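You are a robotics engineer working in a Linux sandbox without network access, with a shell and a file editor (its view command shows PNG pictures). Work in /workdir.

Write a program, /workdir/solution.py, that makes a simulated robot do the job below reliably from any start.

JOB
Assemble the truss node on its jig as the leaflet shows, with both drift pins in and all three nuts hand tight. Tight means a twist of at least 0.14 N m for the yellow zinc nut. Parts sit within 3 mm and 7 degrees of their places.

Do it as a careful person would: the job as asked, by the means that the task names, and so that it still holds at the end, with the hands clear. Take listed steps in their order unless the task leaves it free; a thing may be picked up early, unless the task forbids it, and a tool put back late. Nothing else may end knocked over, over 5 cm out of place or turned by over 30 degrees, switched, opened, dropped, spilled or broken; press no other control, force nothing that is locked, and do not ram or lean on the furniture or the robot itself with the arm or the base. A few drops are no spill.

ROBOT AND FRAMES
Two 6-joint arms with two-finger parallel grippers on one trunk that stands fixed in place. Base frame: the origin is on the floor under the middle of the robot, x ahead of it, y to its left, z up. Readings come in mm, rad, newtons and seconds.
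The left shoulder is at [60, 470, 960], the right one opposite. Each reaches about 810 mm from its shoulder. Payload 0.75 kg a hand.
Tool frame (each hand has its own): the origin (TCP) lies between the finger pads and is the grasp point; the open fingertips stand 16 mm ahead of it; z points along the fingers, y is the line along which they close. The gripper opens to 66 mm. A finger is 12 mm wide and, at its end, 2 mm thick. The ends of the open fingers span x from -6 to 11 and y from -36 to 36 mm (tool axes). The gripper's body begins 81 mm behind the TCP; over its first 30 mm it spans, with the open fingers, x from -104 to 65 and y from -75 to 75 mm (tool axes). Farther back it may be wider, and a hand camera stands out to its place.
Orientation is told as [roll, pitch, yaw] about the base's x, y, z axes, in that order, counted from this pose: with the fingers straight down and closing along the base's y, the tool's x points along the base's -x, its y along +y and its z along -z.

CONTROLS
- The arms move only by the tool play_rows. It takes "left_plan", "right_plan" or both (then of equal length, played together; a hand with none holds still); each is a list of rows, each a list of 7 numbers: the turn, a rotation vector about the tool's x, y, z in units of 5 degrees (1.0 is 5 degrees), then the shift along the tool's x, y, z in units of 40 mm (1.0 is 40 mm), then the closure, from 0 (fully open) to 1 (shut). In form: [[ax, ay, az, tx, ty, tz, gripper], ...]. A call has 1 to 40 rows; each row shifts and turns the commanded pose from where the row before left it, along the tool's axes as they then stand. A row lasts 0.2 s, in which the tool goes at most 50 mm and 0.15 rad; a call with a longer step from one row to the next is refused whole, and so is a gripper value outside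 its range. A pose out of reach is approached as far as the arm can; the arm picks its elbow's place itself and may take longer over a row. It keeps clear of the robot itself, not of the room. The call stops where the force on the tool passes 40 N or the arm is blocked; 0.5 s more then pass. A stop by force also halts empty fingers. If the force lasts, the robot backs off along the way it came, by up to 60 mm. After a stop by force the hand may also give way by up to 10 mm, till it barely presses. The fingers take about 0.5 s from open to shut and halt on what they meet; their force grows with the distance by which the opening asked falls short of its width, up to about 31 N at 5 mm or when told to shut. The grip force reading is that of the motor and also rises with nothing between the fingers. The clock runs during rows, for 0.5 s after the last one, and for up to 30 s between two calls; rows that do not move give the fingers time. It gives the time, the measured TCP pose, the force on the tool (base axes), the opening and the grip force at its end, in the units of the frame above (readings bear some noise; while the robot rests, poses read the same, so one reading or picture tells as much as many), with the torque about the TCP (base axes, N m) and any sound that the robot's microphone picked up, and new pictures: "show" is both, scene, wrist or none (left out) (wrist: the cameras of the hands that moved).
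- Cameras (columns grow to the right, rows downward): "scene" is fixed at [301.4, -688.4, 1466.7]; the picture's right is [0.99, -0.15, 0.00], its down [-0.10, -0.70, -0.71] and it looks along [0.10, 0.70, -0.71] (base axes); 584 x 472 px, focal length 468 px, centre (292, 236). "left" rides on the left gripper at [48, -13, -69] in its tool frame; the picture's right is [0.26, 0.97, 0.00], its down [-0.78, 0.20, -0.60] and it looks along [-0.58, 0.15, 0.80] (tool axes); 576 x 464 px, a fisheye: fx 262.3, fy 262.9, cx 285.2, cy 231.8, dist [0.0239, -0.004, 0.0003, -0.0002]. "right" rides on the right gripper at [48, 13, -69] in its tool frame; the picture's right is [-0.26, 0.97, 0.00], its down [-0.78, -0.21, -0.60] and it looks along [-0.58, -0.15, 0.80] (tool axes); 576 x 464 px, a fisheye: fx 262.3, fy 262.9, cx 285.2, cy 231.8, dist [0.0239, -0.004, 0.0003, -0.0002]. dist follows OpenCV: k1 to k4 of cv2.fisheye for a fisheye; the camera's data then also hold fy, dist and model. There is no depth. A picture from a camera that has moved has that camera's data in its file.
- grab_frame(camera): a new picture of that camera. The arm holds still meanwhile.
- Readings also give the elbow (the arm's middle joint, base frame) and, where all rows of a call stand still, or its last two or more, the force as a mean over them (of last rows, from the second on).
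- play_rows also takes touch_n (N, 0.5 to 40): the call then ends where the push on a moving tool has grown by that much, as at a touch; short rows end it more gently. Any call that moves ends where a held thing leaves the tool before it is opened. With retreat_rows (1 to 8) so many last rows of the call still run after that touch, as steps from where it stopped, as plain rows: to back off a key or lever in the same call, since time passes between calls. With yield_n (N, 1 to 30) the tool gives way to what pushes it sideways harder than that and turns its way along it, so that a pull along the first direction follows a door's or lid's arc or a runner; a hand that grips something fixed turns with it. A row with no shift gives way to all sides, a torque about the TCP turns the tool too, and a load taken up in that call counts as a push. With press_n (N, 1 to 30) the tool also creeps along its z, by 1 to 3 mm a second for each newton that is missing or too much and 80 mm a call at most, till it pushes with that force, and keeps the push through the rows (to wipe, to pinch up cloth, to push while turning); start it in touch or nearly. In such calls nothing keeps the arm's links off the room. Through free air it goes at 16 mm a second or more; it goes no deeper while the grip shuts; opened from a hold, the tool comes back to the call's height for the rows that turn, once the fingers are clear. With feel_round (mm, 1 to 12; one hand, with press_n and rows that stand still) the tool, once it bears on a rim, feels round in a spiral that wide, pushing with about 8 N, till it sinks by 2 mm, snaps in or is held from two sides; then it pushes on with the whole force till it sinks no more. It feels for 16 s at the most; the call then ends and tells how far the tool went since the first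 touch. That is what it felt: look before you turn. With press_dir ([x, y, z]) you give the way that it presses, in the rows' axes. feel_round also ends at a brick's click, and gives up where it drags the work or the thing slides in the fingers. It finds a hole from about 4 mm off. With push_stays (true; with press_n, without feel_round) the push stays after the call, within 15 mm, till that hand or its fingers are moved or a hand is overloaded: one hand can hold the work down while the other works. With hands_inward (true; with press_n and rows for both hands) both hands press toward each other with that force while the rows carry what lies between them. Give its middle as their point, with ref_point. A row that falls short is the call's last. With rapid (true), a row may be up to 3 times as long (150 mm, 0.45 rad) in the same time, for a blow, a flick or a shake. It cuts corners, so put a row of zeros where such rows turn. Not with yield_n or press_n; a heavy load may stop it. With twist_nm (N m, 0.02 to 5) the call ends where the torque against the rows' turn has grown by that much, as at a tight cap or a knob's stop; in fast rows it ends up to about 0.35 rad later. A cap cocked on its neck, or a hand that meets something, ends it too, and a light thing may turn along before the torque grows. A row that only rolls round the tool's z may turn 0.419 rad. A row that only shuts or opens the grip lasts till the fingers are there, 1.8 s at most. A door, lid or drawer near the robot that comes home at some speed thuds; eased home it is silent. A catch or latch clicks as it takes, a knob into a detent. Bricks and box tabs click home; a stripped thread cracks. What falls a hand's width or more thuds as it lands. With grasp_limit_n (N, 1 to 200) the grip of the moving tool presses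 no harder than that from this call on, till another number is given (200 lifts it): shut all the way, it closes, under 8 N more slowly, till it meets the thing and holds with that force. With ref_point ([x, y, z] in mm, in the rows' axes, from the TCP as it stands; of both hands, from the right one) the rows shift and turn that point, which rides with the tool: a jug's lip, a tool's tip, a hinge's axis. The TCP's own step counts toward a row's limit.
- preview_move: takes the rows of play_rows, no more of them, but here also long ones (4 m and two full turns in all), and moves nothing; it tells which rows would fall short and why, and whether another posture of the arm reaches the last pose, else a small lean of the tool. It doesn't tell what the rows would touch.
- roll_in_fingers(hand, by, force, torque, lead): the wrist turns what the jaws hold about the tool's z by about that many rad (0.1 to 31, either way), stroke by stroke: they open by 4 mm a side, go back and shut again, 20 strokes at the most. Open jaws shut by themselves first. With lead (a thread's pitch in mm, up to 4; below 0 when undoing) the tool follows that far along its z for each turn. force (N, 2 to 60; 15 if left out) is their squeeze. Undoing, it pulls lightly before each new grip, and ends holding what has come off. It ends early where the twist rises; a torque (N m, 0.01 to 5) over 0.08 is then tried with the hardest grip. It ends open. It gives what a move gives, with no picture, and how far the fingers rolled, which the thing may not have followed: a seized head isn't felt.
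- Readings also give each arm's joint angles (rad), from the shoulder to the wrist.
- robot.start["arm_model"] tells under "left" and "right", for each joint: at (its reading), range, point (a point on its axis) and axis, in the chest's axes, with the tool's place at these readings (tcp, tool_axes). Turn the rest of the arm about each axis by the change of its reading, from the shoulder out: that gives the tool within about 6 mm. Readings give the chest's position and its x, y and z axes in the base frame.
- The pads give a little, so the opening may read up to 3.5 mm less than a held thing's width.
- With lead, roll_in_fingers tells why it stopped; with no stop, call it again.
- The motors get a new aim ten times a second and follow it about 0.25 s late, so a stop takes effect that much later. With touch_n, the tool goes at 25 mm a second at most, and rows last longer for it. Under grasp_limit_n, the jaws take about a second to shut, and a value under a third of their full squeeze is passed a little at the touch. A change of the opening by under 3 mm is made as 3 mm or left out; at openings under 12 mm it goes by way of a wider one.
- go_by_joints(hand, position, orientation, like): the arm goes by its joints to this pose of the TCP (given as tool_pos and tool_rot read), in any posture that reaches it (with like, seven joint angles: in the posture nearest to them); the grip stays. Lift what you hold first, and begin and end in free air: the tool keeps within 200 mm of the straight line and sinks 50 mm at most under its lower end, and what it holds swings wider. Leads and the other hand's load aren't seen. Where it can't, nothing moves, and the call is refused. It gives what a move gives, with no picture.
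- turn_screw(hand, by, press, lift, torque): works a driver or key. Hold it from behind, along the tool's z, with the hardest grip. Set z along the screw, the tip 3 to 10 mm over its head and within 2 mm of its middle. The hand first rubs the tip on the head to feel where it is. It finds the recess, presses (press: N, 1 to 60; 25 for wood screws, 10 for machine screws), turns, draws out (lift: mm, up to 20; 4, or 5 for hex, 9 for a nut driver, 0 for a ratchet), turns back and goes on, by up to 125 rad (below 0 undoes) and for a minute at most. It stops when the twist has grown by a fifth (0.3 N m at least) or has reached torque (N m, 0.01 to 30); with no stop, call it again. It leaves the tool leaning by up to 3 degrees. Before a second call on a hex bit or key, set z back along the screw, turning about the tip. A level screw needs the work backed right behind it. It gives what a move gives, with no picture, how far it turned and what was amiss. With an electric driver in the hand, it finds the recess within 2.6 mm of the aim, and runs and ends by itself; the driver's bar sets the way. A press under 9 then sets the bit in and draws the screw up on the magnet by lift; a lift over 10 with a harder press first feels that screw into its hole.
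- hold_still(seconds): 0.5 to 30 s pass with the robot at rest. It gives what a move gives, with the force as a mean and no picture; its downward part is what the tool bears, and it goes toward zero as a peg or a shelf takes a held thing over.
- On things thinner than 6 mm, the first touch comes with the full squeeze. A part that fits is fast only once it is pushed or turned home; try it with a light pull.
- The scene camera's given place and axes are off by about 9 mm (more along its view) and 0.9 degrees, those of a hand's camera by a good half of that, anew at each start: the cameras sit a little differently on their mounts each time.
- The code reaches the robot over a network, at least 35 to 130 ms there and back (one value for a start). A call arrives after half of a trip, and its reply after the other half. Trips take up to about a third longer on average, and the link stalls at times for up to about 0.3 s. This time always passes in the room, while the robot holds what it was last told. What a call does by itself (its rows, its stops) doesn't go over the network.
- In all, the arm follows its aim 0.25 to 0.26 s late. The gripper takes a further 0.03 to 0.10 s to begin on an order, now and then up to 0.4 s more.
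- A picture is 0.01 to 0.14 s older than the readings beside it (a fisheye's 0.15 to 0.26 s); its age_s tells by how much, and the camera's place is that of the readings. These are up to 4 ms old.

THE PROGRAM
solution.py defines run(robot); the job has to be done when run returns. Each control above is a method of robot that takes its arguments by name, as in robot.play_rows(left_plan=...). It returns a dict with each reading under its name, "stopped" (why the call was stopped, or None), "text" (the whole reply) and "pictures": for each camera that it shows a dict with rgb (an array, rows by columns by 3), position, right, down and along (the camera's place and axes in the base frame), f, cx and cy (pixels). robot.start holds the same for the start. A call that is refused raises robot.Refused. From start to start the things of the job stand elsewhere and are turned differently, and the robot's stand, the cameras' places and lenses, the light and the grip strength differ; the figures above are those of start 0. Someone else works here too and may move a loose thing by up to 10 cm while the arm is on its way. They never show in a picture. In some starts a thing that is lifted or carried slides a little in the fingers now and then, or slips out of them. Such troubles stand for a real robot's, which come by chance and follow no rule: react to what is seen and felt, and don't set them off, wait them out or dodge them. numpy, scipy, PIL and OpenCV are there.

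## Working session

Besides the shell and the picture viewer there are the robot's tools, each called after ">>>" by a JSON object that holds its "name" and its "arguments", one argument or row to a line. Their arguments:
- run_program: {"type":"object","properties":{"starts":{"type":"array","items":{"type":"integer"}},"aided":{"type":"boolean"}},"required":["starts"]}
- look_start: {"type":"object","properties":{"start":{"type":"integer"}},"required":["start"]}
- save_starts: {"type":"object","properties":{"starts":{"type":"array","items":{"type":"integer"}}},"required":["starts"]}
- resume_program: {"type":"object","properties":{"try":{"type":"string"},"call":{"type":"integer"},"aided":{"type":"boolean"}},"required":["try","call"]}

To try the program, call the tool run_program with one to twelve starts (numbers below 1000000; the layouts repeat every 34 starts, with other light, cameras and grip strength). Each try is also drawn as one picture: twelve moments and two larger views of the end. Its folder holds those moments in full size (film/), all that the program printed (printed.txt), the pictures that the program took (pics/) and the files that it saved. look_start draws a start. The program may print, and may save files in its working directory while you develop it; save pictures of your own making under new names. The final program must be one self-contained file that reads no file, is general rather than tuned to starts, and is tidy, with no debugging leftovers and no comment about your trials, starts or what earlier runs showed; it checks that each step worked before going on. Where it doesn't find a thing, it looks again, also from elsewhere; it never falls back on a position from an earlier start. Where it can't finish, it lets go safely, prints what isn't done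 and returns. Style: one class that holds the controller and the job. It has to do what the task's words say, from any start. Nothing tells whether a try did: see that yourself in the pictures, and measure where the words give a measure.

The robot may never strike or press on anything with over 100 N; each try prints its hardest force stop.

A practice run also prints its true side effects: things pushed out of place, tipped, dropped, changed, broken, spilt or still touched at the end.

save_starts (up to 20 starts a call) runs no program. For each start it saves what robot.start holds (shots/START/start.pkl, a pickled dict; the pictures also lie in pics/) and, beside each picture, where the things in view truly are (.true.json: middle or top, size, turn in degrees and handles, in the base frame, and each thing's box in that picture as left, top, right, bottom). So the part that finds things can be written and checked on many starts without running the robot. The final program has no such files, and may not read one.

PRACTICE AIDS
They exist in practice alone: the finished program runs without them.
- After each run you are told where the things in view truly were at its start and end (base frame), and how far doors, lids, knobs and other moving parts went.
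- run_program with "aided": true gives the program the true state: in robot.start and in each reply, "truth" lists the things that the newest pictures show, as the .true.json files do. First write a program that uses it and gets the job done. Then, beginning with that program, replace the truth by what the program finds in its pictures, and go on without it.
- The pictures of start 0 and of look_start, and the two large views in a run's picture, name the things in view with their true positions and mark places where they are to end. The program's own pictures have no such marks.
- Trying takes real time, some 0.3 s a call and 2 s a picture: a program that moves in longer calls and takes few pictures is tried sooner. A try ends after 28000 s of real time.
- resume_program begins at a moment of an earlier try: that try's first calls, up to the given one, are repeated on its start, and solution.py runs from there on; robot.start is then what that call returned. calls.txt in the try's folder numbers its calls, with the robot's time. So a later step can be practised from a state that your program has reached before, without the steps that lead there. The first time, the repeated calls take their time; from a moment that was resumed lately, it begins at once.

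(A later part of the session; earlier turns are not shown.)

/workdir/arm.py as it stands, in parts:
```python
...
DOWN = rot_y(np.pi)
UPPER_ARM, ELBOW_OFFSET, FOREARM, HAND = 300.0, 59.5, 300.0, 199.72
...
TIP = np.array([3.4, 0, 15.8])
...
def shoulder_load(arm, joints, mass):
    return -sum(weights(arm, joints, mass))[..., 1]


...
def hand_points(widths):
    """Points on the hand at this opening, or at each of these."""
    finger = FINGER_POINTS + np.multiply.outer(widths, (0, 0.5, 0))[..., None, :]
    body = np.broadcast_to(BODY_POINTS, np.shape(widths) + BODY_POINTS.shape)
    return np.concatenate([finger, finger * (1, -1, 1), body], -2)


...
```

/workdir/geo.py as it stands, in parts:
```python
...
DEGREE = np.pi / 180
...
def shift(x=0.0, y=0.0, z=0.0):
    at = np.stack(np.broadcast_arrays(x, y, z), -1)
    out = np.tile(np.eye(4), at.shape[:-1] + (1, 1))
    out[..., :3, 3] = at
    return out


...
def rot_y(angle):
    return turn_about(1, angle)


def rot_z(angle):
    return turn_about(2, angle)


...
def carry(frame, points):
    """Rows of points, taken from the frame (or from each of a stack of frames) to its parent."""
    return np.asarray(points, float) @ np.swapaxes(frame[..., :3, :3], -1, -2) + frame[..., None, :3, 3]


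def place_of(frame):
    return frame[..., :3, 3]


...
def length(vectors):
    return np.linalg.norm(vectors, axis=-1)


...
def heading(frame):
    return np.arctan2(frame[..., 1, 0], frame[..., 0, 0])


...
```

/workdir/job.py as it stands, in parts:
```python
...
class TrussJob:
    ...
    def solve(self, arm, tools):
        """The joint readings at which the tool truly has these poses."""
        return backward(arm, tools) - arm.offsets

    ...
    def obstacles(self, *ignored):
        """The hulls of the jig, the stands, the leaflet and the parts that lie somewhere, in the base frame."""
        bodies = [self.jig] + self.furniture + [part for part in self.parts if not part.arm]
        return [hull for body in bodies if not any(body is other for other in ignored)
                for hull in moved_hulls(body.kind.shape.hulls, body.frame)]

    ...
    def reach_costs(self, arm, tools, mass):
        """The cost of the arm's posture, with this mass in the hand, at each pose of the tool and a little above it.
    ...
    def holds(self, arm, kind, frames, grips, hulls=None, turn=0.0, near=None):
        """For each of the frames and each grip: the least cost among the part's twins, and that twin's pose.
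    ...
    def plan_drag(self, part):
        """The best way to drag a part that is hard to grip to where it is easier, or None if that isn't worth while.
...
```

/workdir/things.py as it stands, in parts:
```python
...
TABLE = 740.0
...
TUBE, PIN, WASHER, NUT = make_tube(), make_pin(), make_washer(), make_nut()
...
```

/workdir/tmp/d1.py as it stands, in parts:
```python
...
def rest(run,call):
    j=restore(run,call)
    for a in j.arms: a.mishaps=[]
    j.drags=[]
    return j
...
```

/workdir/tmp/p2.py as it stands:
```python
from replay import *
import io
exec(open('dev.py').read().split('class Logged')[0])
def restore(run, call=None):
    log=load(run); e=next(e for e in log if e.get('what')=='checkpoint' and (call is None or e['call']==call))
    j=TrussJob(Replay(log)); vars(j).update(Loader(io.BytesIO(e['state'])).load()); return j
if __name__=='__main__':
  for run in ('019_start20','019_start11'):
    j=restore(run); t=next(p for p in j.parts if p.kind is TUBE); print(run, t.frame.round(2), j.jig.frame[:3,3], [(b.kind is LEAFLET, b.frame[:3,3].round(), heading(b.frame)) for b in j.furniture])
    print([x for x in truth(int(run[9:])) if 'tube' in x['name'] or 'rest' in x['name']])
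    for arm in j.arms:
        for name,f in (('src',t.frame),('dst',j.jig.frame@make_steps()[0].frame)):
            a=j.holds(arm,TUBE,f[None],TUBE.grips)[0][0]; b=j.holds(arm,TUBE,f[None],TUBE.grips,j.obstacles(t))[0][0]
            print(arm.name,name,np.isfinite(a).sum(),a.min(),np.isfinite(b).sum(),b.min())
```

```bash
cd /workdir && cat things.py && cat arm.py
```

```text
from arm import *


# ---------------------------------------------------------------- the jig; its origin is under the chord's middle

TABLE = 740.0
PLATE_TOP, GUSSET_TOP, CHORD_TOP, STUD_TOP = 12.0, 36.0, 52.0, 58.5
TUBE_LINE, LEFT_LINE, RIGHT_LINE = rot_z(0.0), rot_z(45 * DEGREE), rot_z(-45 * DEGREE)
STUDS = [TUBE_LINE @ shift(75), LEFT_LINE @ shift(95), RIGHT_LINE @ shift(95)]
SOCKETS = [LEFT_LINE @ shift(225), RIGHT_LINE @ shift(195)]
PITCH = 1.75  # of the studs' thread
LEAD, FLAT = PITCH / (2 * np.pi), np.pi / 3  # how far a nut sinks in one rad; the angle from one flat to the next
THREAD = 10.0  # how far over its seat a nut catches the thread


def make_jig():
    plate = oblong(-29.6, 224.6, -195, 195)
    pieces = [
        solid([ring(plate, 0), ring(plate, PLATE_TOP - 0.8), ring(plate - 0.8 * np.sign(plate), PLATE_TOP)], BLUE, 5),
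        moved(prism(oblong(PLATE_TOP, CHORD_TOP, -24.9, 24.9, 1.7), -180, 180, RED, step=5),
              pose((0, 0, 0), [[0, 1, 0], [0, 0, 1], [1, 0, 0]])),
        prism([(24, -115), (59.7, -115), (101.7, -73), (101.7, 73), (59.7, 115), (24, 115)], 27.7, GUSSET_TOP, RED),
        block(188.3, 205.3, -25.5, 25.5, PLATE_TOP, 22, BLUE, creases=True),
        block(188.3, 205.3, 19.1, 25.5, 22, 40, BLUE, creases=True),
        block(188.3, 205.3, -25.5, -19.1, 22, 40, BLUE, creases=True)]
    stud = solid([ring(circle(radius, 16), z) for radius, z in ((5.95, GUSSET_TOP), (5.95, 55.5), (5.1, STUD_TOP))],
                 GREY, step=2.5, creases=True)
    pieces += [moved(stud, frame) for frame in STUDS]
    for x, y, _ in place_of(np.array(SOCKETS)):
        pieces += [block(x - 18.8, x + 18.8, y - 18.8, y + 18.8, PLATE_TOP, GUSSET_TOP, BLUE, creases=True),
                   bore(6.75, PLATE_TOP, GUSSET_TOP, BLUE, (x, y))]
    return join(*pieces)


def jig_probe(shape):
    spots = grid(np.arange(-20, 220, 17), np.arange(-187, 190, 22))
    red = distance(ring(spots, 32), shape.hulls[1:3]) < -4
    blue = distance(ring(spots, 32), shape.hulls[1:3]) > 15
    around = thinned(block(-45, 240, -210, 210, 0, 1, step=10).points, 25)
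    return make_probe(np.vstack([ring(spots[red], GUSSET_TOP), ring(spots[blue], PLATE_TOP)]),
                      np.repeat([RED, BLUE], [red.sum(), blue.sum()]), around, BLUE)


JIG = Record(shape=make_jig())
JIG.probe = jig_probe(JIG.shape)
JIG_COLOUR = np.array([4.62, 4.73, 4.82])  # the mean of the logarithms of its blue and its red in white light

# The leaflet leans back from its front edge, where its origin is.
LEAFLET = Record(
    shape=solid([ring(oblong(0, 195, -212, 212), 0), ring(oblong(132, 140, -212, 212), 268)], GREY, 20),
    probe=make_probe(
        [(z / 2, y, z) for z in (5, 20, 60, 130, 200) for y in np.linspace(-204, 204, 9)], GREY,
        [(-10, y, 0) for y in np.linspace(-200, 200, 12)] + [(z / 2, y, z) for y in (-225, 225) for z in (3, 20, 60)],
        GREY),
    seats=[])


# ---------------------------------------------------------------- the parts; z is along a part's hole or a pin

def grip(at, tilt, depth=TIP[2], offset=TIP[0]):
    """The tool's pose when it closes along y on the point at, which lies this far along the fingers."""
    return shift(*at) @ rot_y(tilt) @ DOWN @ shift(-offset, 0, -depth)


def flat_grips(width, bottom, limit, edge=0.0, cost=0.0, base=np.eye(4)):
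    """Grips on a flat part with the fingertips' lower corner at the height bottom: pose, width and cost of each.

    In a tilted grip that corner comes nearer to the part's middle by edge.
    """
    grips = []
    for tilt in np.arange(-limit, limit + 1, 5) * DEGREE:
        toward = np.clip(tilt / (10 * DEGREE), -1, 1) * edge
        height = bottom + 5 * np.abs(np.sin(tilt)) - toward * np.sin(tilt)
        grips.append((base @ grip((0, 0, height), tilt, offset=TIP[0] - toward), width, cost + (tilt / 0.5) ** 2))
    return grips


def make_grips(grips):
    frames, widths, costs = (np.array(column) for column in zip(*grips))
    return Record(frames=frames, widths=widths, costs=costs)


def make_kind(name, count, paint, shape, holes, mass, twins, variants, stances, grips):
    """A kind of part.

    holes: their places along x. twins: turns that leave the part as it was. variants: turns that its paint alone
    hardly shows. stances: ways it may lie, each with the lowest and highest its middle may be over the table.
    """
    corners = np.vstack([hull.corners for hull in shape.hulls])
    half, random = corners.max(0), np.random.default_rng(0)
    cloud = random.uniform(-half - 7, half + 7, (20000, 3))
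    outside = distance(cloud, shape.hulls)
    level = np.abs(cloud[:, 2]) < (2 if holes else np.inf)
    metal = level & (outside < -0.7) & np.all([length(cloud[:, :2] - (x, 0)) > 6.8 for x in holes], axis=0)
    probe = make_probe(cloud[metal][:60], paint, cloud[level & (outside > 3) & (outside < 7)][:60], paint)
    end = (half[0] - 20, 0, 0) if half[0] > 20 else (0, 0, max(0.6 * half[2], 15))
    return Record(name=name, count=count, paint=paint, shape=shape, mass=mass, twins=twins, variants=variants,
                  holes=holes, stances=stances, grips=make_grips(grips), half=half, ends=np.outer((1, -1), end),
                  probe=probe, area=4 * np.sort(half)[1:].prod(), points=thinned(np.vstack([corners, shape.points]), 5))


def either_way_up(frames):
    return np.concatenate([frames, rot_x(np.pi) @ frames])


def make_tube():
    tab = prism([(-80, -17), (-77, -19.9), (-3, -19.9), (-3, 19.9), (-77, 19.9), (-80, 17)], -3.9, 3.9, RED,
                creases=True)
    pipe = moved(prism(circle(16.85, 40), -20, 80, RED, creases=True), rot_y(np.pi / 2))
    grips = [(shift(12 + 6 * abs(tilt)) @ rot_x(roll) @ rot_z(flip) @ grip((0, 0, 0), tilt, depth, 2.5), 33.7,
              (tilt / 0.6) ** 2 + roll ** 2 + 1.5 * (depth > 6))
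             for roll in np.arange(-60, 61, 10) * DEGREE for tilt in np.arange(-40, 41, 10) * DEGREE
             for flip in (0, np.pi) for depth in (6, 11)]
    variants = (rot_z(turns(2))[:, None] @ rot_x(np.array([0, -35, 35]) * DEGREE)).reshape(-1, 4, 4)
    return make_kind('tube strut', 1, RED, join(tab, pipe, bore(6.75, -3.9, 3.9, RED, (-60, 0))), [-60], 0.42,
                     rot_x(turns(2)), variants, [(rot_x(roll * DEGREE), 15, 50) for roll in (-38, 0, 38)], grips)


def make_brace(name, paint, half, mass):
    holes = [20 - half, half - 20]
    shape = join(prism(oblong(0.2 - half, half - 0.2, -19.8, 19.8, 3), -3.95, 3.95, paint),
                 *(bore(6.85, -3.95, 3.95, paint, (x, 0)) for x in holes))
    return make_kind(name, 1, paint, shape, holes, mass, either_way_up(rot_z(turns(2))), rot_z(turns(1)),
                     [(np.eye(4), 3, 58)], flat_grips(40, -6.0, 45) + flat_grips(40, -3.2, 45, cost=0.3))


def make_pin():
    shape = solid([ring(circle(radius, 16), z) for radius, z in ((3.9, -42.5), (6.3, -27.5), (6.3, 27.5), (3.9, 42.5))],
                  DARK, step=2)
    end_on = 35 * DEGREE  # at this tilt the hand's camera looks along the pin
    grips = [(grip((0, 0, station), tilt, depth, 2.5), 12.6,
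              (tilt + 0.4) ** 2 + 2 * ramp(abs(tilt - end_on), 0.7, 0.2) + (depth > 7) * 0.3 + abs(station - 14) / 100)
             for station in (4, 14, 22) for depth in (7, 13) for tilt in np.arange(-70, 71, 10) * DEGREE]
    return make_kind('drift pin', 2, DARK, shape, [], 0.07, rot_z(turns(24)), rot_z(turns(1)),
                     [(np.eye(4), 52, 55), (rot_y(np.pi / 2), 5, 58)], grips)


def make_washer():
    shape = join(prism(circle(14.05), -1.5, 1.5, GREY, creases=True), bore(6.4, -1.5, 1.5, GREY))
    return make_kind('washer', 3, GREY, shape, [0], 0.01, either_way_up(rot_z(turns(24))), rot_z(turns(1)),
                     [(np.eye(4), 1, 55)], flat_grips(28, -2.8, 30, 2.5) + flat_grips(28, -1.4, 30, 2.5, 0.5))


def make_nut():
    shape = join(prism(circle(10.95, 6), -4.9, 4.9, ZINC, step=2, creases=True), bore(5.9, -4.9, 4.9, ZINC))
    grips = flat_grips(19, -3.0, 35, 1.5) + flat_grips(21.9, -3.0, 55, 1.5, 3.0, rot_z(np.pi / 6))
    grips += flat_grips(19, -3.0, 20, 0, 0.7, shift(3.5)) + flat_grips(19, -3.0, 20, 0, 0.7, shift(-3.5))
    return make_kind('nut', 3, ZINC, shape, [0], 0.015, either_way_up(rot_z(turns(6))), rot_z(turns(18)[:3]),
                     [(np.eye(4), 4, 20), (np.eye(4), 20, 64), (rot_x(np.pi / 2), 8, 25)], grips)


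TUBE, PIN, WASHER, NUT = make_tube(), make_pin(), make_washer(), make_nut()
LONG_BRACE, SHORT_BRACE = make_brace('long brace', GREY, 85, 0.41), make_brace('short brace', YELLOW, 70, 0.33)
KINDS = [LONG_BRACE, SHORT_BRACE, WASHER, TUBE, PIN, NUT]
SPANNER = make_grips(flat_grips(19, -1.8, 35, 1.5))  # grips on a nut that is on its stud
PRESSER = make_grips(flat_grips(0, 0, 60, 5))  # the shut fingertips on a part's top

# The wooden stands hardly show on the wooden table; they are placed by the parts on their seats.
HOLDER = Record(shape=join(block(-110.5, 114.5, -85, 85, 0, 10), block(54, 114.5, -85, 85, 10, 40),
                           block(-3, 3, -80, 80, 10, 18)),
                seats=[(WASHER, (0, y, 19.5)) for y in (-58, 0, 58)] + [(PIN, (85, y, 52.5)) for y in (-40, 40)])
REST = Record(shape=join(block(-125, 125, -100, 100, 0, 8), block(-122, 41, 40, 50, 8, 21),
                         block(-122, 41, -50, -40, 8, 21), block(53, 122, -45, -35, 8, 21)),
              seats=[(LONG_BRACE, (-85, 0, 25)), (SHORT_BRACE, (0, 0, 25))])


def make_steps():
    """The leaflet's steps: each part's place on the jig, the stud or socket it meets, and how far down it slides.

    frames: poses in which it may be brought there, at these costs; a brace that leans a little drops flat.
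    turn: how far it is turned to catch the thread. shows: whether it stands out from what it lies on.
    """
    def step(name, kind, line, along, height, axis, entry):
        frame, rolls = line @ shift(along, 0, height), np.array([0, -4, 4, -8, 8] if 'brace' in name else [0])
        return Record(name=name, kind=kind, frame=frame, axis=axis @ shift(z=55), entry=entry, misses=0, tries=0,
                      frames=frame @ (kind.variants if kind is NUT else rot_x(rolls * DEGREE)),
                      costs=np.abs(rolls)[:, None] * 0.45, turn=40 * DEGREE * (kind is NUT),
                      shows=name != 'left washer')

    steps = [step('tube strut', TUBE, TUBE_LINE, 135, 40, STUDS[0], 22.5),
             step('long brace', LONG_BRACE, LEFT_LINE, 160, 40, STUDS[1], 22.5),
             step('short brace', SHORT_BRACE, RIGHT_LINE, 145, 40, STUDS[2], 22.5)]
    steps += [step(side + ' drift pin', PIN, socket, 0, 54.5, socket, 32)
              for side, socket in zip(('left', 'right'), SOCKETS)]
    for kind, height, entry in ((WASHER, 45.5, 14.5), (NUT, 52, 11.5)):
        steps += [step(f'{side} {kind.name}', kind, stud, 0, height, stud, entry)
                  for side, stud in zip(('middle', 'left', 'right'), STUDS)]
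    return steps


def make_spots(kind):
    """Where a part may be put down, on the chord or on the table before it: poses on the jig and their costs."""
    stances, headings, rows = [rot_y(np.pi / 2 * (kind is PIN))], turns(16), [(0, CHORD_TOP, 0)]
    if kind is TUBE:
        stances, headings = rot_x(np.array([0, -35, 35]) * DEGREE), np.array([-105, -90, -75, 75, 90, 105]) * DEGREE
        rows = [(-78, 0, 0)]
    elif kind is WASHER or kind is NUT:
        headings, rows = turns(12)[:2], rows + [(-68, 0, 0.5)]
    spots = [(shift(x, y, z + kind.half[1 if kind is PIN else 2]) @ rot_z(yaw) @ stance,
              cost + np.sin(yaw) ** 2 * (kind is PIN) + abs(stance[2, 1]))
             for x, z, cost in rows for y in np.arange(-150, 151, 20) for yaw in headings for stance in stances]
    return np.array([frame for frame, _ in spots]), np.array([cost for _, cost in spots])
from vis import *


# ---------------------------------------------------------------- the arms

DOWN = rot_y(np.pi)
UPPER_ARM, ELBOW_OFFSET, FOREARM, HAND = 300.0, 59.5, 300.0, 199.72
ELBOW_BEND = np.arctan2(ELBOW_OFFSET, UPPER_ARM)
JOINTS_LOW = np.array([-1.2, -0.9, 0.55, -2.4, 0.15, -2.88])
JOINTS_HIGH = np.array([1.6, 1.19, 2.6, 2.4, 2.1, 2.88])
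TIP = np.array([3.4, 0, 15.8])
WIDEST = 66.0
SHOULDER_LIMIT = 14.6  # N m: with more weight on it the shoulder can hold and lower the arm, but not lift it


def forward(arm, joints):
    """The tool's pose at these joint angles (or at each row of them)."""
    waist, shoulder, elbow, roll, pitch, spin = np.moveaxis(joints, -1, 0)
    return (shift(*arm.shoulder) @ rot_z(-arm.side * waist) @ rot_y(shoulder) @ shift(ELBOW_OFFSET, 0, UPPER_ARM)
            @ rot_y(elbow) @ shift(z=FOREARM) @ rot_z(-arm.side * roll) @ rot_y(pitch) @ rot_z(-arm.side * spin)
            @ shift(z=HAND))


def backward(arm, tool):
    """Joint angles for tool poses, elbow up; a pose out of reach gives an elbow just beyond its limit."""
    wrist = place_of(tool) - HAND * tool[..., :3, 2] - arm.shoulder
    upper = np.hypot(UPPER_ARM, ELBOW_OFFSET)
    cosine = (length(wrist) ** 2 - upper ** 2 - FOREARM ** 2) / (2 * upper * FOREARM)
    bend = np.arccos(np.clip(cosine, -1, np.cos(JOINTS_LOW[2] - ELBOW_BEND - 0.07)))
    bearing = np.arctan2(wrist[..., 1], wrist[..., 0])
    upper_pitch = (np.arctan2(length(wrist[..., :2]), wrist[..., 2])
                   - np.arctan2(FOREARM * np.sin(bend), upper + FOREARM * np.cos(bend)))
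    rest = rot_y(-upper_pitch - bend) @ rot_z(-bearing) @ tool
    return np.stack([-arm.side * bearing, upper_pitch - ELBOW_BEND, bend + ELBOW_BEND,
                     -arm.side * np.arctan2(rest[..., 1, 2], rest[..., 0, 2]),
                     np.arccos(np.clip(rest[..., 2, 2], -1, 1)),
                     -arm.side * np.arctan2(rest[..., 2, 1], -rest[..., 2, 0])], -1)


def tool_jacobian(arm, joints):
    """The tool's twist, in its own axes, for a change of each joint."""
    tools = forward(arm, joints + np.vstack([np.zeros(6), 1e-5 * np.eye(6)]))
    return to_twist(inverse(tools[0]) @ tools[1:]).T * 1e5


def weights(arm, joints, mass):
    """The torques on the joints, in N m, from the arm's own weight and from a mass in kg at the tool."""
    joints = joints[..., None, :] + np.vstack([np.zeros(6), 1e-5 * np.eye(6)])
    tools = forward(arm, joints)
    elbow = UPPER_ARM * np.cos(joints[..., 1]) - ELBOW_OFFSET * np.sin(joints[..., 1])
    wrist, tool = tools[..., 2, 3] - HAND * tools[..., 2, 2], tools[..., 2, 3]
    moments = 1.16 * elbow + 1.135 * wrist + 0.46 * tool, mass * tool
    return [981 * (moment[..., 1:] - moment[..., :1]) for moment in moments]


def shoulder_load(arm, joints, mass):
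    return -sum(weights(arm, joints, mass))[..., 1]


def sag(arm, joints):
    """How far the motors' aims must lead the joints to bear the weight."""
    own, load = weights(arm, joints, arm.load)
    return (own * (0, 2.15, 1.7, 5, 5, 0) + load * (0, 4.5, 6, 10, 10, 0)) / 1000


def friction(arm, joints):
    """How much further the aims must lead to make the joints move."""
    borne = np.abs(sum(weights(arm, joints, arm.load)))
    return arm.stickiness * ((2.4, 0, 0, 2.3, 2.5, 2.5) + borne * (0, 1.55, 1.5, 2.5, 2.5, 0) + 0.2) / 1000


def read_joints(arm, reply):
    """Joint angles from a reply, sharpened by the tool's pose, which is given more finely."""
    joints = np.delete(reply[arm.name + '_joint angles'], 2)
    axes = Rotation.from_euler('xyz', reply[arm.name + '_tool_rot']).as_matrix()
    error = to_twist(inverse(forward(arm, joints)) @ pose(reply[arm.name + '_tool_pos'], axes) @ DOWN)
    weight = np.repeat([0.01, 1], 3)
    rows = np.vstack([tool_jacobian(arm, joints) * weight[:, None], np.eye(6)])
    return joints + np.linalg.lstsq(rows, np.r_[error * weight, np.zeros(6)], rcond=None)[0]


def strain(joints):
    """Cost of a posture: it rises near the limits and near a straight elbow or wrist, and is endless beyond them."""
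    room = np.minimum(joints - JOINTS_LOW, JOINTS_HIGH - joints)
    closeness = ramp(room, np.array([0.2, 0.1, 0.3, 1.2, 0.4, 0.5]), 0)
    cost = (closeness ** 2 + 4 * closeness ** 10).sum(-1)
    return np.where((room > 0).all(-1), cost + 0.03 * np.abs(joints[..., 5]), np.inf)


def stand_room(tools):
    """How far the hand, taken as two balls, is from the front edge of the robot's own stand."""
    centres = carry(tools, [(0, 0, -106), (-92, 0, -110)])
    return (length(np.maximum(centres[..., ::2] - (160, 815), 0)) - (101, 46)).min(-1)


def make_finger():
    """The finger on the tool's +y side, shut: a wedge with a round bulge at its root, and the carriage behind."""
    wedge = solid([ring([(-22.7, 6.0), (19.5, 6.0), (19.7, 27.5), (-22.7, 27.5)], -42),
                   ring([(-1.6, 0.07), (8.45, 0.07), (8.25, 1.9), (-1.6, 1.9)], TIP[2])], DARK, step=2)
    across, along = circle(1.0).T
    bulge = solid([np.c_[16.35 + 9.85 * across, 6.85 - along, -50.15 + 9.85 * along],
                   np.c_[16.35 + 11.05 * across, 25.2 + 1.2 * across - 0.35 * along, -50.15 + 11.05 * along]], DARK)
    bulge.paint = np.where(bulge.points[:, 0] > 17, DARK, BLUE)
    out = join(wedge, bulge)
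    out.hulls += solid([ring(oblong(-28, 27, 8, 26), -85), ring(oblong(-23, 20, 6, 26), -42)], DARK).hulls
    return out


FINGER = make_finger()
FINGER_POINTS = np.vstack([FINGER.hulls[0].corners, thinned(FINGER.points[FINGER.points[:, 2] > -15], 5),
                           thinned(FINGER.points[FINGER.points[:, 2] <= -15], 12)])
BODY_POINTS = np.vstack([grid((-30, 0, 35), np.linspace(-75, 75, 7), [-78]), grid((38, 66), (-34, 0, 34), [-60]),
                         grid((-106, -80, -55), (-42, 0, 42), [-81]), grid((-106, 66), (-50, 50), [-135])])


def fingers(width):
    return join(moved(FINGER, shift(y=width / 2)), moved(FINGER, shift(y=-width / 2) @ np.diag([1.0, -1, 1, 1])))


def hand_points(widths):
    """Points on the hand at this opening, or at each of these."""
    finger = FINGER_POINTS + np.multiply.outer(widths, (0, 0.5, 0))[..., None, :]
    body = np.broadcast_to(BODY_POINTS, np.shape(widths) + BODY_POINTS.shape)
    return np.concatenate([finger, finger * (1, -1, 1), body], -2)


def finger_probe(width):
    """Points on the fingers' edges, set a little inward, and points in the air round their tips."""
    shape = fingers(width)
    outward = unit(shape.face_a + shape.face_b)
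    wedge = (shape.paint == DARK) & (shape.points[:, 2] > -38)
    around = (shape.points + 3 * outward)[wedge & (shape.points[:, 2] > -15)]
    return make_probe(thinned((shape.points - outward)[wedge], 4), DARK, thinned(around, 3), DARK)
```

```bash
cd /workdir && ls runs/050_start290 runs/050_start290/film | head -40; cat views.py; cat tmp/d1.py; cat tmp/f1.py
```

```text
runs/050_start290:
calls.txt
film
film.png
log.pkl
pics
printed.txt
solution.py

runs/050_start290/film:
00_0s.png
01_58s.png
02_118s.png
03_169s.png
04_264s.png
05_458s.png
06_635s.png
07_985s.png
08_1157s.png
09_1358s.png
10_1676s.png
11_1951s.png
"""views.py RUN idx...: draws the notes' fits on these views -> tmp/o.png"""
from replay import *
KN={k.name:k for k in KINDS}
def views(run, idx, scale=1.0, crop=None, cols=2):
    log=load(run); calls=[e for e in log if e['name']!='note']; ims=[]
    for i in idx:
        o=full(calls[i]['o']); cam=list(o['pictures'])[0]; v=make_view(o['pictures'][cam]); items=[]
        for e in log:
            if e['name']=='note' and e.get('view')==i:
                if e['what']=='jig' and not crop: items.append((JIG.shape,inverse(e['frame'])@e['jig'] if 0 else e['placed']))
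                elif 'kind' in e: items.insert(0,(KN[e['kind']].shape,e['placed']))
        im=draw(v,items,scale,crop=crop if items else None,gamma=0.8); cv2.putText(im,str(i),(5,20),0,0.7,(255,255,255),2); ims.append(im)
    h=max(i.shape[0] for i in ims); w=max(i.shape[1] for i in ims)
    ims=[cv2.copyMakeBorder(i,0,h-i.shape[0],0,w-i.shape[1],0) for i in ims]
    while len(ims)%cols and len(ims)>cols: ims.append(ims[0]*0)
    cv2.imwrite('tmp/o.png',np.vstack([np.hstack(ims[k:k+cols]) for k in range(0,len(ims),cols)]))
if __name__=='__main__':
    opt=dict(a[1:].split('=') for a in sys.argv if a[0]=='-'); a=[x for x in sys.argv[1:] if x[0]!='-']
    views(a[0],[int(x) for x in a[1:]],float(opt.get('s',1)),int(opt.get('crop',0)) or None,int(opt.get('c',2)))
import sys; sys.path.append('tmp')
from p2 import *
def rest(run,call):
    j=restore(run,call)
    for a in j.arms: a.mishaps=[]
    j.drags=[]
    return j
if __name__=='__main__':
  for run,call in (('028_start63',34),('028_start65',None),('028_start62',488)):
    if call is None: call=[e['call'] for e in load(run) if e.get('what')=='checkpoint'][2]
    j=rest(run,call)
    for p in j.parts:
        if p.kind is NUT and not p.step:
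            t=time.time(); c=j.grip_costs(NUT,p.frame[None],j.obstacles(p))[0]; d=j.plan_drag(p)
            print(run,call,place_of(inverse(j.jig.frame)@p.frame),'grip %.1f'%c,'drag %.1f'%d.cost,d.arm.name,place_of(d.pull),d.tool[:3,2],'%.1fs'%(time.time()-t))
import sys; sys.path.append('tmp')
from d1 import *
run='046_start283'
log=load(run); calls=[e for e in log if e['name']!='note']; jn={e['view']:e for e in log if e.get('what')=='jig'}
for e in log:
    if e.get('what')=='parts':
        for n,f,s in e['parts']:
            if n=='tube strut': g=inverse(e['jig'])@f; print(place_of(g).round(),'yaw %.0f lean %.0f share %.2f'%(heading(g)/DEGREE,lean(g)/DEGREE,s))
print([i for i in jn if 60<i<118])
def getview(j,i):
    e=jn[i]; arm=j.arms[e['arm']=='right']; v=make_view(full(calls[i]['o'])['pictures'][arm.name],arm.gains); v.arm=arm; v.frame=j.jig.frame@inverse(e['jig'])@e['frame']; v.width=66; v.fingers=moved_hulls(fingers(66).hulls,inverse(arm.camera)); return v
j=rest(run,62)
def rep(p): g=inverse(j.jig.frame)@p.frame; return '%s yaw %.0f lean %.1f n %.0f share %.2f like %.2f free %s'%(place_of(g).round(1),heading(g)/DEGREE,lean(p.frame)/DEGREE,p.count,p.share,j.likelihood(p),j.is_free(TUBE,p.frame))
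if __name__=='__main__':
  for idx in ([65,68],[71,74],[89,92]):
    views=[getview(j,i) for i in idx]; print(idx)
    for f,s in j.candidates(TUBE,views): print('   ',place_of(inverse(j.jig.frame)@f).round(),'%.2f'%s,rep(j.examine(TUBE,f,views,4,1.0)))
```

```bash
cd /workdir && python views.py 050_start290 578 582 636 698 -c=2
```

```text
(no output)
```

View /workdir/tmp/o.png

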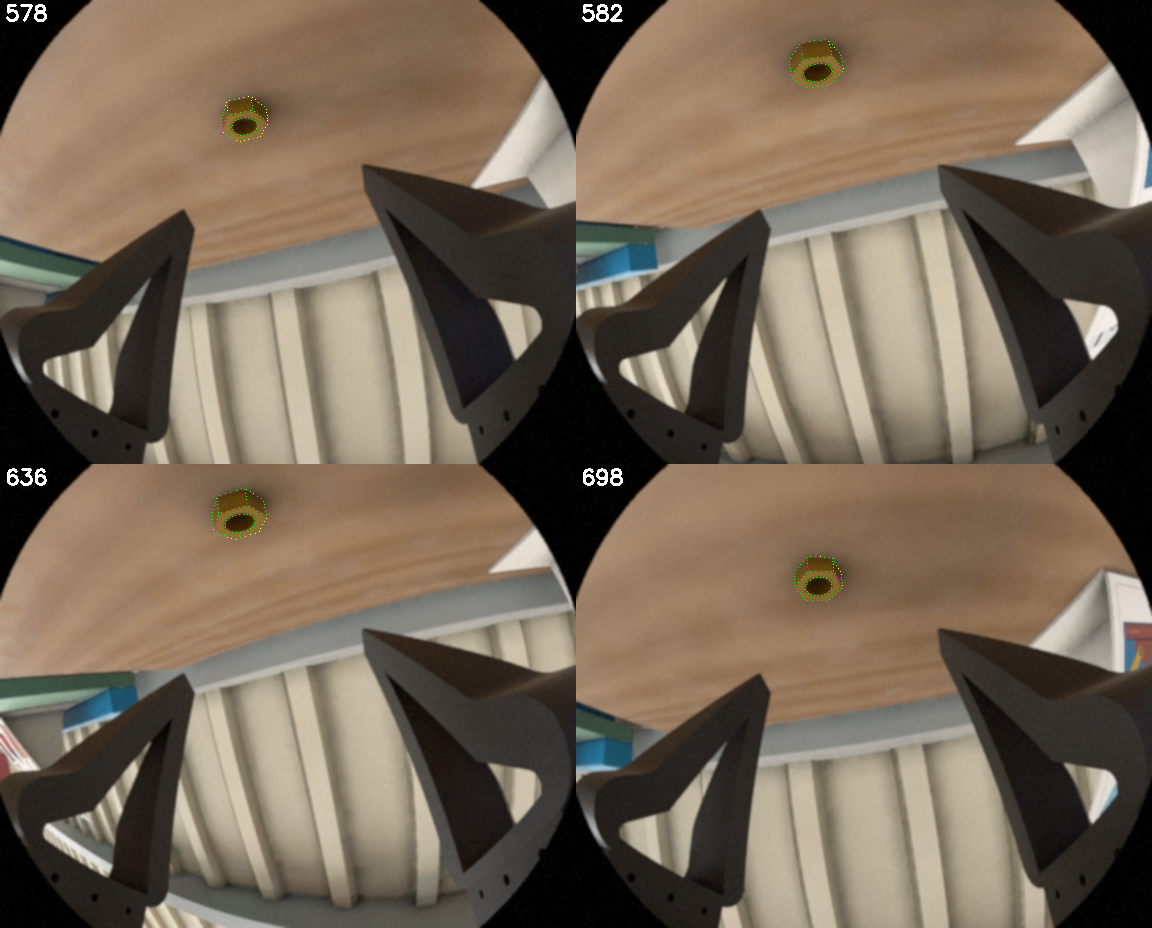

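```bash
cd /workdir && python show.py 050_start290 0 1006 -q | grep "^==" | tail -30 | head -12; python show.py 050_start284 0 900 -q | grep -v "^   jig" | cut -c1-220 | tail -130 | head -70; cat tmp/p2.py | head -40
```

```text
== middle nut call 302 index 302
== middle nut call 333 index 333
== left nut call 409 index 409
== left nut call 429 index 429
== left nut call 458 index 458
== right nut call 521 index 521
== right nut call 521 index 521
== right nut call 529 index 529
== right nut call 573 index 573
== right nut call 579 index 579
== right nut call 583 index 583
== right nut call 627 index 627
   inspect nut v323 share 0.90 n 71 change [-0.37 -0.55  0.31] at [344.15 -40.75 746.24] onjig [-68.85 -25.64   6.21] yaw -131.9 lean 0.1
   plan nut held False right cost 1.19 -> middle nut [75.  0. 52.] toolz [ 0.17  0.2  -0.97] took 0.1
   held nut v329 share 0.80 n 55 change [-0.36 -0.08  0.94] [-0.27 -0.64  0.73] w 18.2
   plan nut held True right cost 0.37 -> middle nut [75.  0. 52.] toolz [ 0. -0.  1.] took 0.0
   held nut v332 share 0.72 n 48 change [ 0.02 -0.03  0.14] [ 0.07 -0.18  0.13] w 18.2
   held nut v334 share 0.73 n 49 change [-0.04 -0.01  0.11] [ 0.03 -0.11  0.  ] w 18.2
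   enter {'ok': True, 'misses': 0}
   inspect nut v343 share 0.72 n 57 change [-0.08 -0.03  0.14] at [487.58 -13.4  802.18] onjig [74.92 -0.03 62.14] yaw -159.4 lean 0.8
== middle nut call 343 index 343
   strokes {'arm': 'right', 'cost': np.float64(3.52), 'tilt': 20, 'span': 60}
524 play_rows swing/follow/follow/play 27 t 967.3 right [487.2, -25.2, 805.7] w 18.9 F [-0.5, 0.5, 0.0] stopped in row 14 (right hand): the torque grew by the amount asked; the commanded pose is now the measured one
   proof {'twist': np.float64(0.3), 'width': 19.8}
   inspect nut v534 share 0.70 n 43 change [-0.01 -0.   -0.53] at [487.66 -13.37 791.51] onjig [74.99 -0.   51.48] yaw 60.9 lean 0.1
== left nut call 534 index 534
   plan nut held False right cost 5.40 -> left nut [67.18 67.18 52.  ] toolz [ 0.57 -0.03 -0.82] took 0.3
   plan nut held False right cost 2.02 -> left nut [67.18 67.18 52.  ] toolz [ 0.13  0.48 -0.87] took 0.1
   plan nut held False right cost 2.02 -> left nut [67.18 67.18 52.  ] toolz [ 0.13  0.48 -0.87] took 0.1
   inspect nut v537 share 0.86 n 76 change [-0.35 -0.8   1.09] at [562.93 -63.69 757.65] onjig [149.64 -51.23  17.59] yaw -164.3 lean 0.1
   plan nut held False right cost 1.99 -> left nut [67.18 67.18 52.  ] toolz [ 0.12  0.49 -0.87] took 0.0
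   held nut v547 share 0.92 n 62 change [-0.07 -0.01  0.71] [-0.01 -0.62 -0.27] w 18.2
   plan nut held True right cost 0.21 -> left nut [67.18 67.18 52.  ] toolz [-0.  0.  1.] took 0.0
   held nut v550 share 0.79 n 49 change [-0.27 -0.04  0.47] [ 0.06  0.03 -0.05] w 18.1
   held nut v552 share 0.82 n 52 change [-0.06 -0.01  0.15] [ 0.01 -0.36 -0.01] w 18.1
   enter {'ok': True, 'misses': 0}
   inspect nut v567 share 0.76 n 68 change [-0.04  0.18 -0.17] at [479.01  53.9  801.85] onjig [67.15 67.36 61.83] yaw 145.4 lean 0.7
== left nut call 567 index 567
   strokes {'arm': 'left', 'cost': np.float64(1.94), 'tilt': 10, 'span': 120}
671 play_rows swing/follow/follow/play 40 t 1332.4 left [478.7, 46.7, 808.9] w 18.2 F [-2.5, 2.1, -0.8] stopped in row 9 (left hand): the torque grew by the amount asked; the commanded pose is now the measured one
   proof {'twist': np.float64(0.34), 'width': 18.7}
   inspect nut v681 share 0.29 n 25 change [-0.09  0.02  0.11] at [478.94  53.75 792.13] onjig [67.08 67.2  52.11] yaw -3.3 lean 0.0
== right nut call 681 index 681
   plan nut held False right cost 5.35 -> right nut [ 67.18 -67.18  52.  ] toolz [ 0.57 -0.03 -0.82] took 0.2
   inspect nut v686 share 0.00 n 0 change [0. 0. 0.] at [ 761.   -406.93  746.23] onjig [ 343.51 -396.86    6.06] yaw 116.2 lean 0.0
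   mishap {}
== right nut call 687 index 687
   parts [('long brace', [525.0, 100.0, 780.0], np.float32(0.81)), ('short brace', [517.0, -115.0, 781.0], np.float32(0.88)), ('washer', [481.0, -80.0, 786.0], np.float32(0.75)), ('washer', [488.0, -13.0, 786.0], np.floa
   plan nut held False left cost inf -> right nut [ 67.18 -67.18  52.  ] toolz [-0.27  0.51 -0.82] took 0.3
   mishap {}
== right nut call 693 index 693
   parts [('long brace', [525.0, 100.0, 780.0], np.float32(0.81)), ('short brace', [517.0, -115.0, 781.0], np.float32(0.88)), ('washer', [481.0, -80.0, 786.0], np.float32(0.75)), ('washer', [488.0, -13.0, 786.0], np.floa
   plan nut held False left cost inf -> right nut [ 67.18 -67.18  52.  ] toolz [-0.2   0.54 -0.82] took 0.3
   mishap {}
== right nut call 699 index 699
   parts [('long brace', [525.0, 100.0, 780.0], np.float32(0.81)), ('short brace', [517.0, -115.0, 781.0], np.float32(0.88)), ('washer', [481.0, -80.0, 786.0], np.float32(0.75)), ('washer', [488.0, -13.0, 786.0], np.floa
   plan nut held False left cost inf -> right nut [ 67.18 -67.18  52.  ] toolz [ 0.16 -0.55 -0.82] took 0.3
   mishap {}
== right nut call 705 index 705
   parts [('long brace', [525.0, 100.0, 780.0], np.float32(0.81)), ('short brace', [517.0, -115.0, 781.0], np.float32(0.88)), ('washer', [481.0, -80.0, 786.0], np.float32(0.75)), ('washer', [488.0, -13.0, 786.0], np.floa
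   plan nut held False left cost inf -> right nut [ 67.18 -67.18  52.  ] toolz [-0.34 -0.46 -0.82] took 0.4
   mishap {}
== right nut call 711 index 711
   parts [('long brace', [525.0, 100.0, 780.0], np.float32(0.81)), ('short brace', [517.0, -115.0, 781.0], np.float32(0.88)), ('washer', [481.0, -80.0, 786.0], np.float32(0.75)), ('washer', [488.0, -13.0, 786.0], np.floa
   plan nut held False left cost inf -> right nut [ 67.18 -67.18  52.  ] toolz [ 0.27 -0.51 -0.82] took 0.3
   mishap {}
== right nut call 717 index 717
   parts [('long brace', [525.0, 100.0, 780.0], np.float32(0.81)), ('short brace', [517.0, -115.0, 781.0], np.float32(0.88)), ('washer', [481.0, -80.0, 786.0], np.float32(0.75)), ('washer', [488.0, -13.0, 786.0], np.floa
   plan nut held False left cost inf -> right nut [ 67.18 -67.18  52.  ] toolz [ 0.34  0.46 -0.82] took 0.3
   mishap {}
== right nut call 723 index 723
   parts [('long brace', [525.0, 100.0, 780.0], np.float32(0.81)), ('short brace', [517.0, -115.0, 781.0], np.float32(0.88)), ('washer', [481.0, -80.0, 786.0], np.float32(0.75)), ('washer', [488.0, -13.0, 786.0], np.floa
   plan nut held False left cost inf -> right nut [ 67.18 -67.18  52.  ] toolz [ 0.22 -0.53 -0.82] took 0.4
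   mishap {}
== right nut call 729 index 729
   parts [('long brace', [525.0, 100.0, 780.0], np.float32(0.81)), ('short brace', [517.0, -115.0, 781.0], np.float32(0.88)), ('washer', [481.0, -80.0, 786.0], np.float32(0.75)), ('washer', [488.0, -13.0, 786.0], np.floa
   plan nut held False left cost inf -> right nut [ 67.18 -67.18  52.  ] toolz [ 0.57 -0.09 -0.82] took 0.4
   mishap {}
== right nut call 735 index 735
   parts [('long brace', [525.0, 100.0, 780.0], np.float32(0.81)), ('short brace', [517.0, -115.0, 781.0], np.float32(0.88)), ('washer', [481.0, -80.0, 786.0], np.float32(0.75)), ('washer', [488.0, -13.0, 786.0], np.floa
   plan nut held False left cost inf -> right nut [ 67.18 -67.18  52.  ] toolz [ 0.21 -0.53 -0.82] took 0.4
   mishap {}
from replay import *
import io
exec(open('dev.py').read().split('class Logged')[0])
def restore(run, call=None):
    log=load(run); e=next(e for e in log if e.get('what')=='checkpoint' and (call is None or e['call']==call))
    j=TrussJob(Replay(log)); vars(j).update(Loader(io.BytesIO(e['state'])).load()); return j
if __name__=='__main__':
  for run in ('019_start20','019_start11'):
    j=restore(run); t=next(p for p in j.parts if p.kind is TUBE); print(run, t.frame.round(2), j.jig.frame[:3,3], [(b.kind is LEAFLET, b.frame[:3,3].round(), heading(b.frame)) for b in j.furniture])
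    print([x for x in truth(int(run[9:])) if 'tube' in x['name'] or 'rest' in x['name']])
    for arm in j.arms:
        for name,f in (('src',t.frame),('dst',j.jig.frame@make_steps()[0].frame)):
            a=j.holds(arm,TUBE,f[None],TUBE.grips)[0][0]; b=j.holds(arm,TUBE,f[None],TUBE.grips,j.obstacles(t))[0][0]
            print(arm.name,name,np.isfinite(a).sum(),a.min(),np.isfinite(b).sum(),b.min())
```

```bash
cd /workdir && cat > tmp/g1.py <<'EOF'
import sys; sys.path.append('tmp')
from d1 import *
for run,call in (('050_start290',583),('050_start290',579),('050_start284',693)):
    j=rest(run,call)
    print(run,'leaflet',j.leaflet and (place_of(j.leaflet.frame).round(),heading(j.leaflet.frame)/DEGREE))
    nuts=[p for p in j.parts if p.kind is NUT and not p.step]
    if not nuts:
        nuts=[Record(kind=NUT,frame=shift(*((691.6,-231,745) if '290' in run else (808,-386,745))),arm=None)]
    for p in nuts:
        print(place_of(p.frame))
        for arm in j.arms:
            a=j.holds(arm,NUT,p.frame[None],NUT.grips)[0][0]; b=j.holds(arm,NUT,p.frame[None],NUT.grips,j.obstacles(p))[0][0]
            print(arm.name,np.isfinite(a).sum(),a.min(),np.isfinite(b).sum(),b.min())
        print('drag',j.plan_drag(p))
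        arm=j.arms[1]
        bearing=np.arctan2(*(place_of(p.frame)-arm.shoulder)[1::-1])
        for tilt in range(20,85,5):
          for flip in (0,np.pi):
            t=shift(*place_of(p.frame))@rot_z(bearing)@rot_y(-tilt*DEGREE)@rot_z(flip)@DOWN@shift(*-TIP)
            q=j.solve(arm,t)
            pts=carry(t,hand_points(29))
            print(tilt,flip>0,'wrist %.0f'%length(place_of(t)-HAND*t[:3,2]-arm.shoulder),q.round(2),'cost %.1f'%j.reach_costs(arm,t[None],0)[0],'load %.1f'%shoulder_load(arm,q,0),'low %.1f'%(pts[:,2].min()-TABLE))
EOF
python tmp/g1.py
```

```text
050_start290 leaflet (array([698., -39., 740.]), np.float64(-3.5497655076275727))
[ 691.6 -231.   745. ]
left 0 inf 0 inf
right 19 0.015881181622914912 0 inf
drag None
20 False wrist 605 [ 0.36  1.25  0.48  0.06  1.05 -0.03] cost inf load 13.1 low 3.3
20 True wrist 599 [ 0.36  1.24  0.51  0.06  1.04 -3.17] cost inf load 13.1 low 3.3
25 False wrist 588 [ 0.36  1.16  0.69  0.06  0.85 -0.03] cost 0.9 load 13.0 low 2.9
25 True wrist 582 [ 0.36  1.13  0.77  0.06  0.8  -3.17] cost inf load 12.8 low 2.9
30 False wrist 571 [ 0.36  1.08  0.88  0.06  0.65 -0.03] cost 0.0 load 12.7 low 2.5
30 True wrist 565 [ 0.36  1.06  0.93  0.06  0.62 -3.17] cost inf load 12.6 low 2.5
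35 False wrist 556 [ 0.36  1.03  1.02  0.06  0.47 -0.03] cost 0.0 load 12.5 low 2.1
35 True wrist 550 [ 0.36  1.02  1.06  0.06  0.44 -3.17] cost inf load 12.4 low 2.1
40 False wrist 541 [ 0.36  1.    1.13  0.06  0.31 -0.03] cost 0.5 load 12.3 low 1.8
40 True wrist 537 [ 0.36  0.99  1.16  0.06  0.28 -3.17] cost inf load 12.2 low 1.8
45 False wrist 529 [ 0.36  0.98  1.22  0.06  0.15 -0.03] cost inf load 12.1 low 1.4
45 True wrist 525 [ 0.36  0.98  1.25  0.06  0.13 -3.17] cost inf load 12.0 low -3.9
50 False wrist 518 [ 0.36  0.97  1.29  0.06 -0.   -0.03] cost inf load 11.9 low 1.1
50 True wrist 514 [ 0.36  0.97  1.31 -3.08  0.01 -0.03] cost inf load 11.8 low -16.6
55 False wrist 508 [ 0.36  0.98  1.35 -3.08  0.14  3.11] cost inf load 11.8 low -2.8
55 True wrist 506 [ 0.36  0.98  1.37  3.21  0.16 -0.03] cost inf load 11.7 low -29.1
60 False wrist 501 [ 0.36  0.99  1.39 -3.08  0.28  3.11] cost inf load 11.7 low -11.3
60 True wrist 499 [ 0.36  1.    1.4  -3.08  0.3  -0.03] cost inf load 11.6 low -41.3
65 False wrist 496 [ 0.36  1.01  1.42  3.21  0.42 -3.17] cost inf load 11.6 low -19.7
65 True wrist 495 [ 0.36  1.02  1.43  3.21  0.44 -0.03] cost inf load 11.6 low -53.2
70 False wrist 494 [ 0.36  1.04  1.44 -3.08  0.55  3.11] cost inf load 11.5 low -27.9
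70 True wrist 493 [ 0.36  1.06  1.44  3.21  0.57 -0.03] cost inf load 11.5 low -64.7
75 False wrist 493 [ 0.36  1.08  1.44 -3.08  0.68  3.11] cost inf load 11.5 low -35.8
75 True wrist 494 [ 0.36  1.1   1.44 -3.08  0.69 -0.03] cost inf load 11.5 low -75.6
80 False wrist 495 [ 0.36  1.12  1.43  3.21  0.8  -3.17] cost inf load 11.5 low -43.5
80 True wrist 497 [ 0.36  1.14  1.42 -3.08  0.81 -0.03] cost inf load 11.5 low -85.9
050_start290 leaflet (array([698., -39., 740.]), np.float64(-3.5497655076275727))
[ 689.26 -229.52  749.46]
left 0 inf 0 inf
right 17 0.0074395731360430845 0 inf
drag namespace(arm=namespace(name='right', side=-1, shoulder=array([  60., -470.,  960.]), slot=slice(12, 18, None), camera_slot=slice(18, 24, None), aim=array([ 0.49,  0.92,  0.83, -0.39,  0.87,  0.82]), drift=array([ 0.,  0., -0.,  0., -0.,  0.]), stickiness=array([1.05, 0.82, 0.85, 1.04, 0.87, 1.35]), opening=66.0, held=None, load=0, parked=False, mishaps=[], offsets=array([ 0.01,  0.  , -0.  , -0.06,  0.01,  0.03]), camera=array([[ -0.26,  -0.77,  -0.58,  46.08],
       [  0.97,  -0.21,  -0.16,  17.31],
       [  0.  ,  -0.6 ,   0.8 , -64.94],
       [  0.  ,   0.  ,   0.  ,   1.  ]]), gains=array([0.96, 0.93, 0.92], dtype=float32), joints=array([ 0.48,  0.96,  0.85, -0.4 ,  0.87,  0.83]), width=66.0, twist=np.float64(0.048030774525327044)), tool=array([[  -0.64,    0.  ,    0.77,  682.56],
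       [   0.  ,    1.  ,    0.  , -229.52],
       [  -0.77,    0.  ,   -0.64,  770.55],
       [   0.  ,    0.  ,    0.  ,    1.  ]]), last=array([[  -0.64,    0.  ,    0.77,  664.17],
       [   0.  ,    1.  ,    0.  , -211.14],
       [  -0.77,    0.  ,   -0.64,  770.55],
       [   0.  ,    0.  ,    0.  ,    1.  ]]), pull=array([-18.38,  18.38,   0.  ]), end=array([[  -0.69,   -0.72,   -0.  ,  670.88],
       [   0.72,   -0.69,   -0.  , -211.14],
       [   0.  ,   -0.  ,    1.  ,  749.46],
       [   0.  ,    0.  ,    0.  ,    1.  ]]))
20 False wrist 603 [ 0.36  1.24  0.48  0.06  1.06 -0.03] cost inf load 13.1 low 7.7
20 True wrist 597 [ 0.36  1.22  0.54  0.06  1.03 -3.17] cost inf load 13.1 low 7.8
25 False wrist 586 [ 0.36  1.14  0.71  0.06  0.84 -0.03] cost 0.5 load 12.9 low 7.3
25 True wrist 580 [ 0.36  1.11  0.79  0.06  0.8  -3.17] cost inf load 12.8 low 7.4
30 False wrist 569 [ 0.36  1.06  0.9   0.06  0.65 -0.03] cost 0.0 load 12.7 low 6.9
30 True wrist 564 [ 0.36  1.04  0.95  0.06  0.62 -3.17] cost inf load 12.6 low 7.0
35 False wrist 554 [ 0.36  1.02  1.03  0.06  0.47 -0.03] cost 0.0 load 12.4 low 6.6
35 True wrist 548 [ 0.36  1.    1.08  0.06  0.44 -3.17] cost inf load 12.3 low 6.6
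40 False wrist 539 [ 0.36  0.98  1.14  0.06  0.31 -0.03] cost 0.5 load 12.2 low 6.2
40 True wrist 535 [0.36 0.98 1.18 0.06 0.28 3.11] cost inf load 12.1 low 6.2
45 False wrist 527 [ 0.36  0.97  1.23  0.06  0.15 -0.03] cost 5.5 load 12.0 low 5.9
45 True wrist 522 [0.36 0.96 1.26 0.06 0.13 3.11] cost inf load 11.9 low 0.6
50 False wrist 515 [ 0.36  0.96  1.31  0.06 -0.   -0.03] cost inf load 11.9 low 5.6
50 True wrist 512 [ 0.36  0.96  1.33 -3.08  0.01 -0.03] cost inf load 11.8 low -12.1
55 False wrist 506 [ 0.36  0.96  1.36 -3.08  0.14  3.11] cost inf load 11.7 low 1.7
55 True wrist 503 [ 0.36  0.97  1.38 -3.08  0.16 -0.03] cost inf load 11.7 low -24.6
60 False wrist 499 [ 0.36  0.98  1.41 -3.08  0.28  3.11] cost inf load 11.6 low -6.8
60 True wrist 497 [ 0.36  0.98  1.42 -3.08  0.3  -0.03] cost inf load 11.6 low -36.9
65 False wrist 494 [ 0.36  1.    1.44 -3.08  0.42  3.11] cost inf load 11.6 low -15.2
65 True wrist 492 [ 0.36  1.01  1.44  3.21  0.44 -0.03] cost inf load 11.5 low -48.8
70 False wrist 491 [ 0.36  1.03  1.45  3.21  0.55 -3.17] cost inf load 11.5 low -23.4
70 True wrist 490 [ 0.36  1.04  1.45 -3.08  0.57 -0.03] cost inf load 11.5 low -60.2
75 False wrist 490 [ 0.36  1.06  1.45  3.21  0.68 -3.17] cost inf load 11.5 low -31.4
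75 True wrist 491 [ 0.36  1.08  1.45  3.21  0.69 -0.03] cost inf load 11.5 low -71.2
80 False wrist 492 [ 0.36  1.11  1.44  3.21  0.8  -3.17] cost inf load 11.5 low -39.0
80 True wrist 493 [ 0.36  1.12  1.44  3.21  0.81 -0.03] cost inf load 11.5 low -81.5
050_start284 leaflet (array([717.,  12., 740.]), np.float64(0.9151382480740055))
[ 808. -386.  745.]
left 0 inf 0 inf
right 0 inf 0 inf
drag None
20 False wrist 682 [ 0.1   1.25  0.49 -0.    1.1   0.04] cost inf load 13.1 low 3.3
20 True wrist 676 [ 0.1   1.25  0.49 -0.    1.09 -3.1 ] cost inf load 13.1 low 3.3
25 False wrist 665 [ 0.1   1.26  0.49 -0.    1.    0.04] cost inf load 13.2 low 2.9
25 True wrist 659 [ 0.1   1.26  0.49 -0.    0.99 -3.1 ] cost inf load 13.2 low 2.9
30 False wrist 648 [ 0.1   1.27  0.49 -0.    0.9   0.04] cost inf load 13.3 low 2.5
30 True wrist 643 [ 0.1   1.28  0.49 -0.    0.89 -3.1 ] cost inf load 13.3 low 2.5
35 False wrist 633 [ 0.1   1.29  0.49 -0.    0.79  0.04] cost inf load 13.3 low 2.1
35 True wrist 628 [ 0.1   1.3   0.49 -0.    0.79  3.18] cost inf load 13.3 low 2.1
40 False wrist 619 [ 0.1   1.31  0.49 -0.    0.69  0.04] cost inf load 13.4 low 1.8
40 True wrist 614 [ 0.1   1.32  0.49 -0.    0.68 -3.1 ] cost inf load 13.4 low 1.8
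45 False wrist 606 [ 0.1   1.33  0.49 -0.    0.58  0.04] cost inf load 13.4 low 1.4
45 True wrist 601 [ 0.1   1.34  0.49 -0.    0.57 -3.1 ] cost inf load 13.4 low -3.9
50 False wrist 594 [ 0.1   1.3   0.59 -0.    0.41  0.04] cost inf load 13.4 low 1.1
50 True wrist 591 [ 0.1   1.28  0.65 -0.    0.37  3.18] cost inf load 13.3 low -16.6
55 False wrist 585 [ 0.1   1.26  0.73 -0.    0.23  0.04] cost inf load 13.2 low -2.8
55 True wrist 582 [ 0.1   1.25  0.77 -0.    0.2  -3.1 ] cost inf load 13.1 low -29.1
60 False wrist 577 [ 0.1   1.25  0.82 -0.    0.07  0.04] cost inf load 13.1 low -11.3
60 True wrist 575 [ 0.1   1.25  0.84 -0.    0.04 -3.1 ] cost inf load 13.0 low -41.3
65 False wrist 572 [ 0.1   1.25  0.88 -3.14  0.15  3.18] cost inf load 13.0 low -19.7
65 True wrist 570 [0.1  1.26 0.89 3.14 0.17 0.04] cost inf load 13.0 low -53.2
70 False wrist 568 [ 0.1   1.27  0.91 -3.14  0.29  3.18] cost inf load 12.9 low -27.9
70 True wrist 568 [ 0.1   1.28  0.92 -3.14  0.3   0.04] cost inf load 12.9 low -64.7
75 False wrist 567 [ 0.1   1.3   0.92 -3.14  0.41  3.18] cost inf load 12.9 low -35.8
75 True wrist 567 [ 0.1   1.31  0.92 -3.14  0.43  0.04] cost inf load 12.8 low -75.6
80 False wrist 568 [ 0.1   1.33  0.91 -3.14  0.53  3.18] cost inf load 12.8 low -43.5
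80 True wrist 569 [ 0.1   1.35  0.9  -3.14  0.54  0.04] cost inf load 12.8 low -85.9
```

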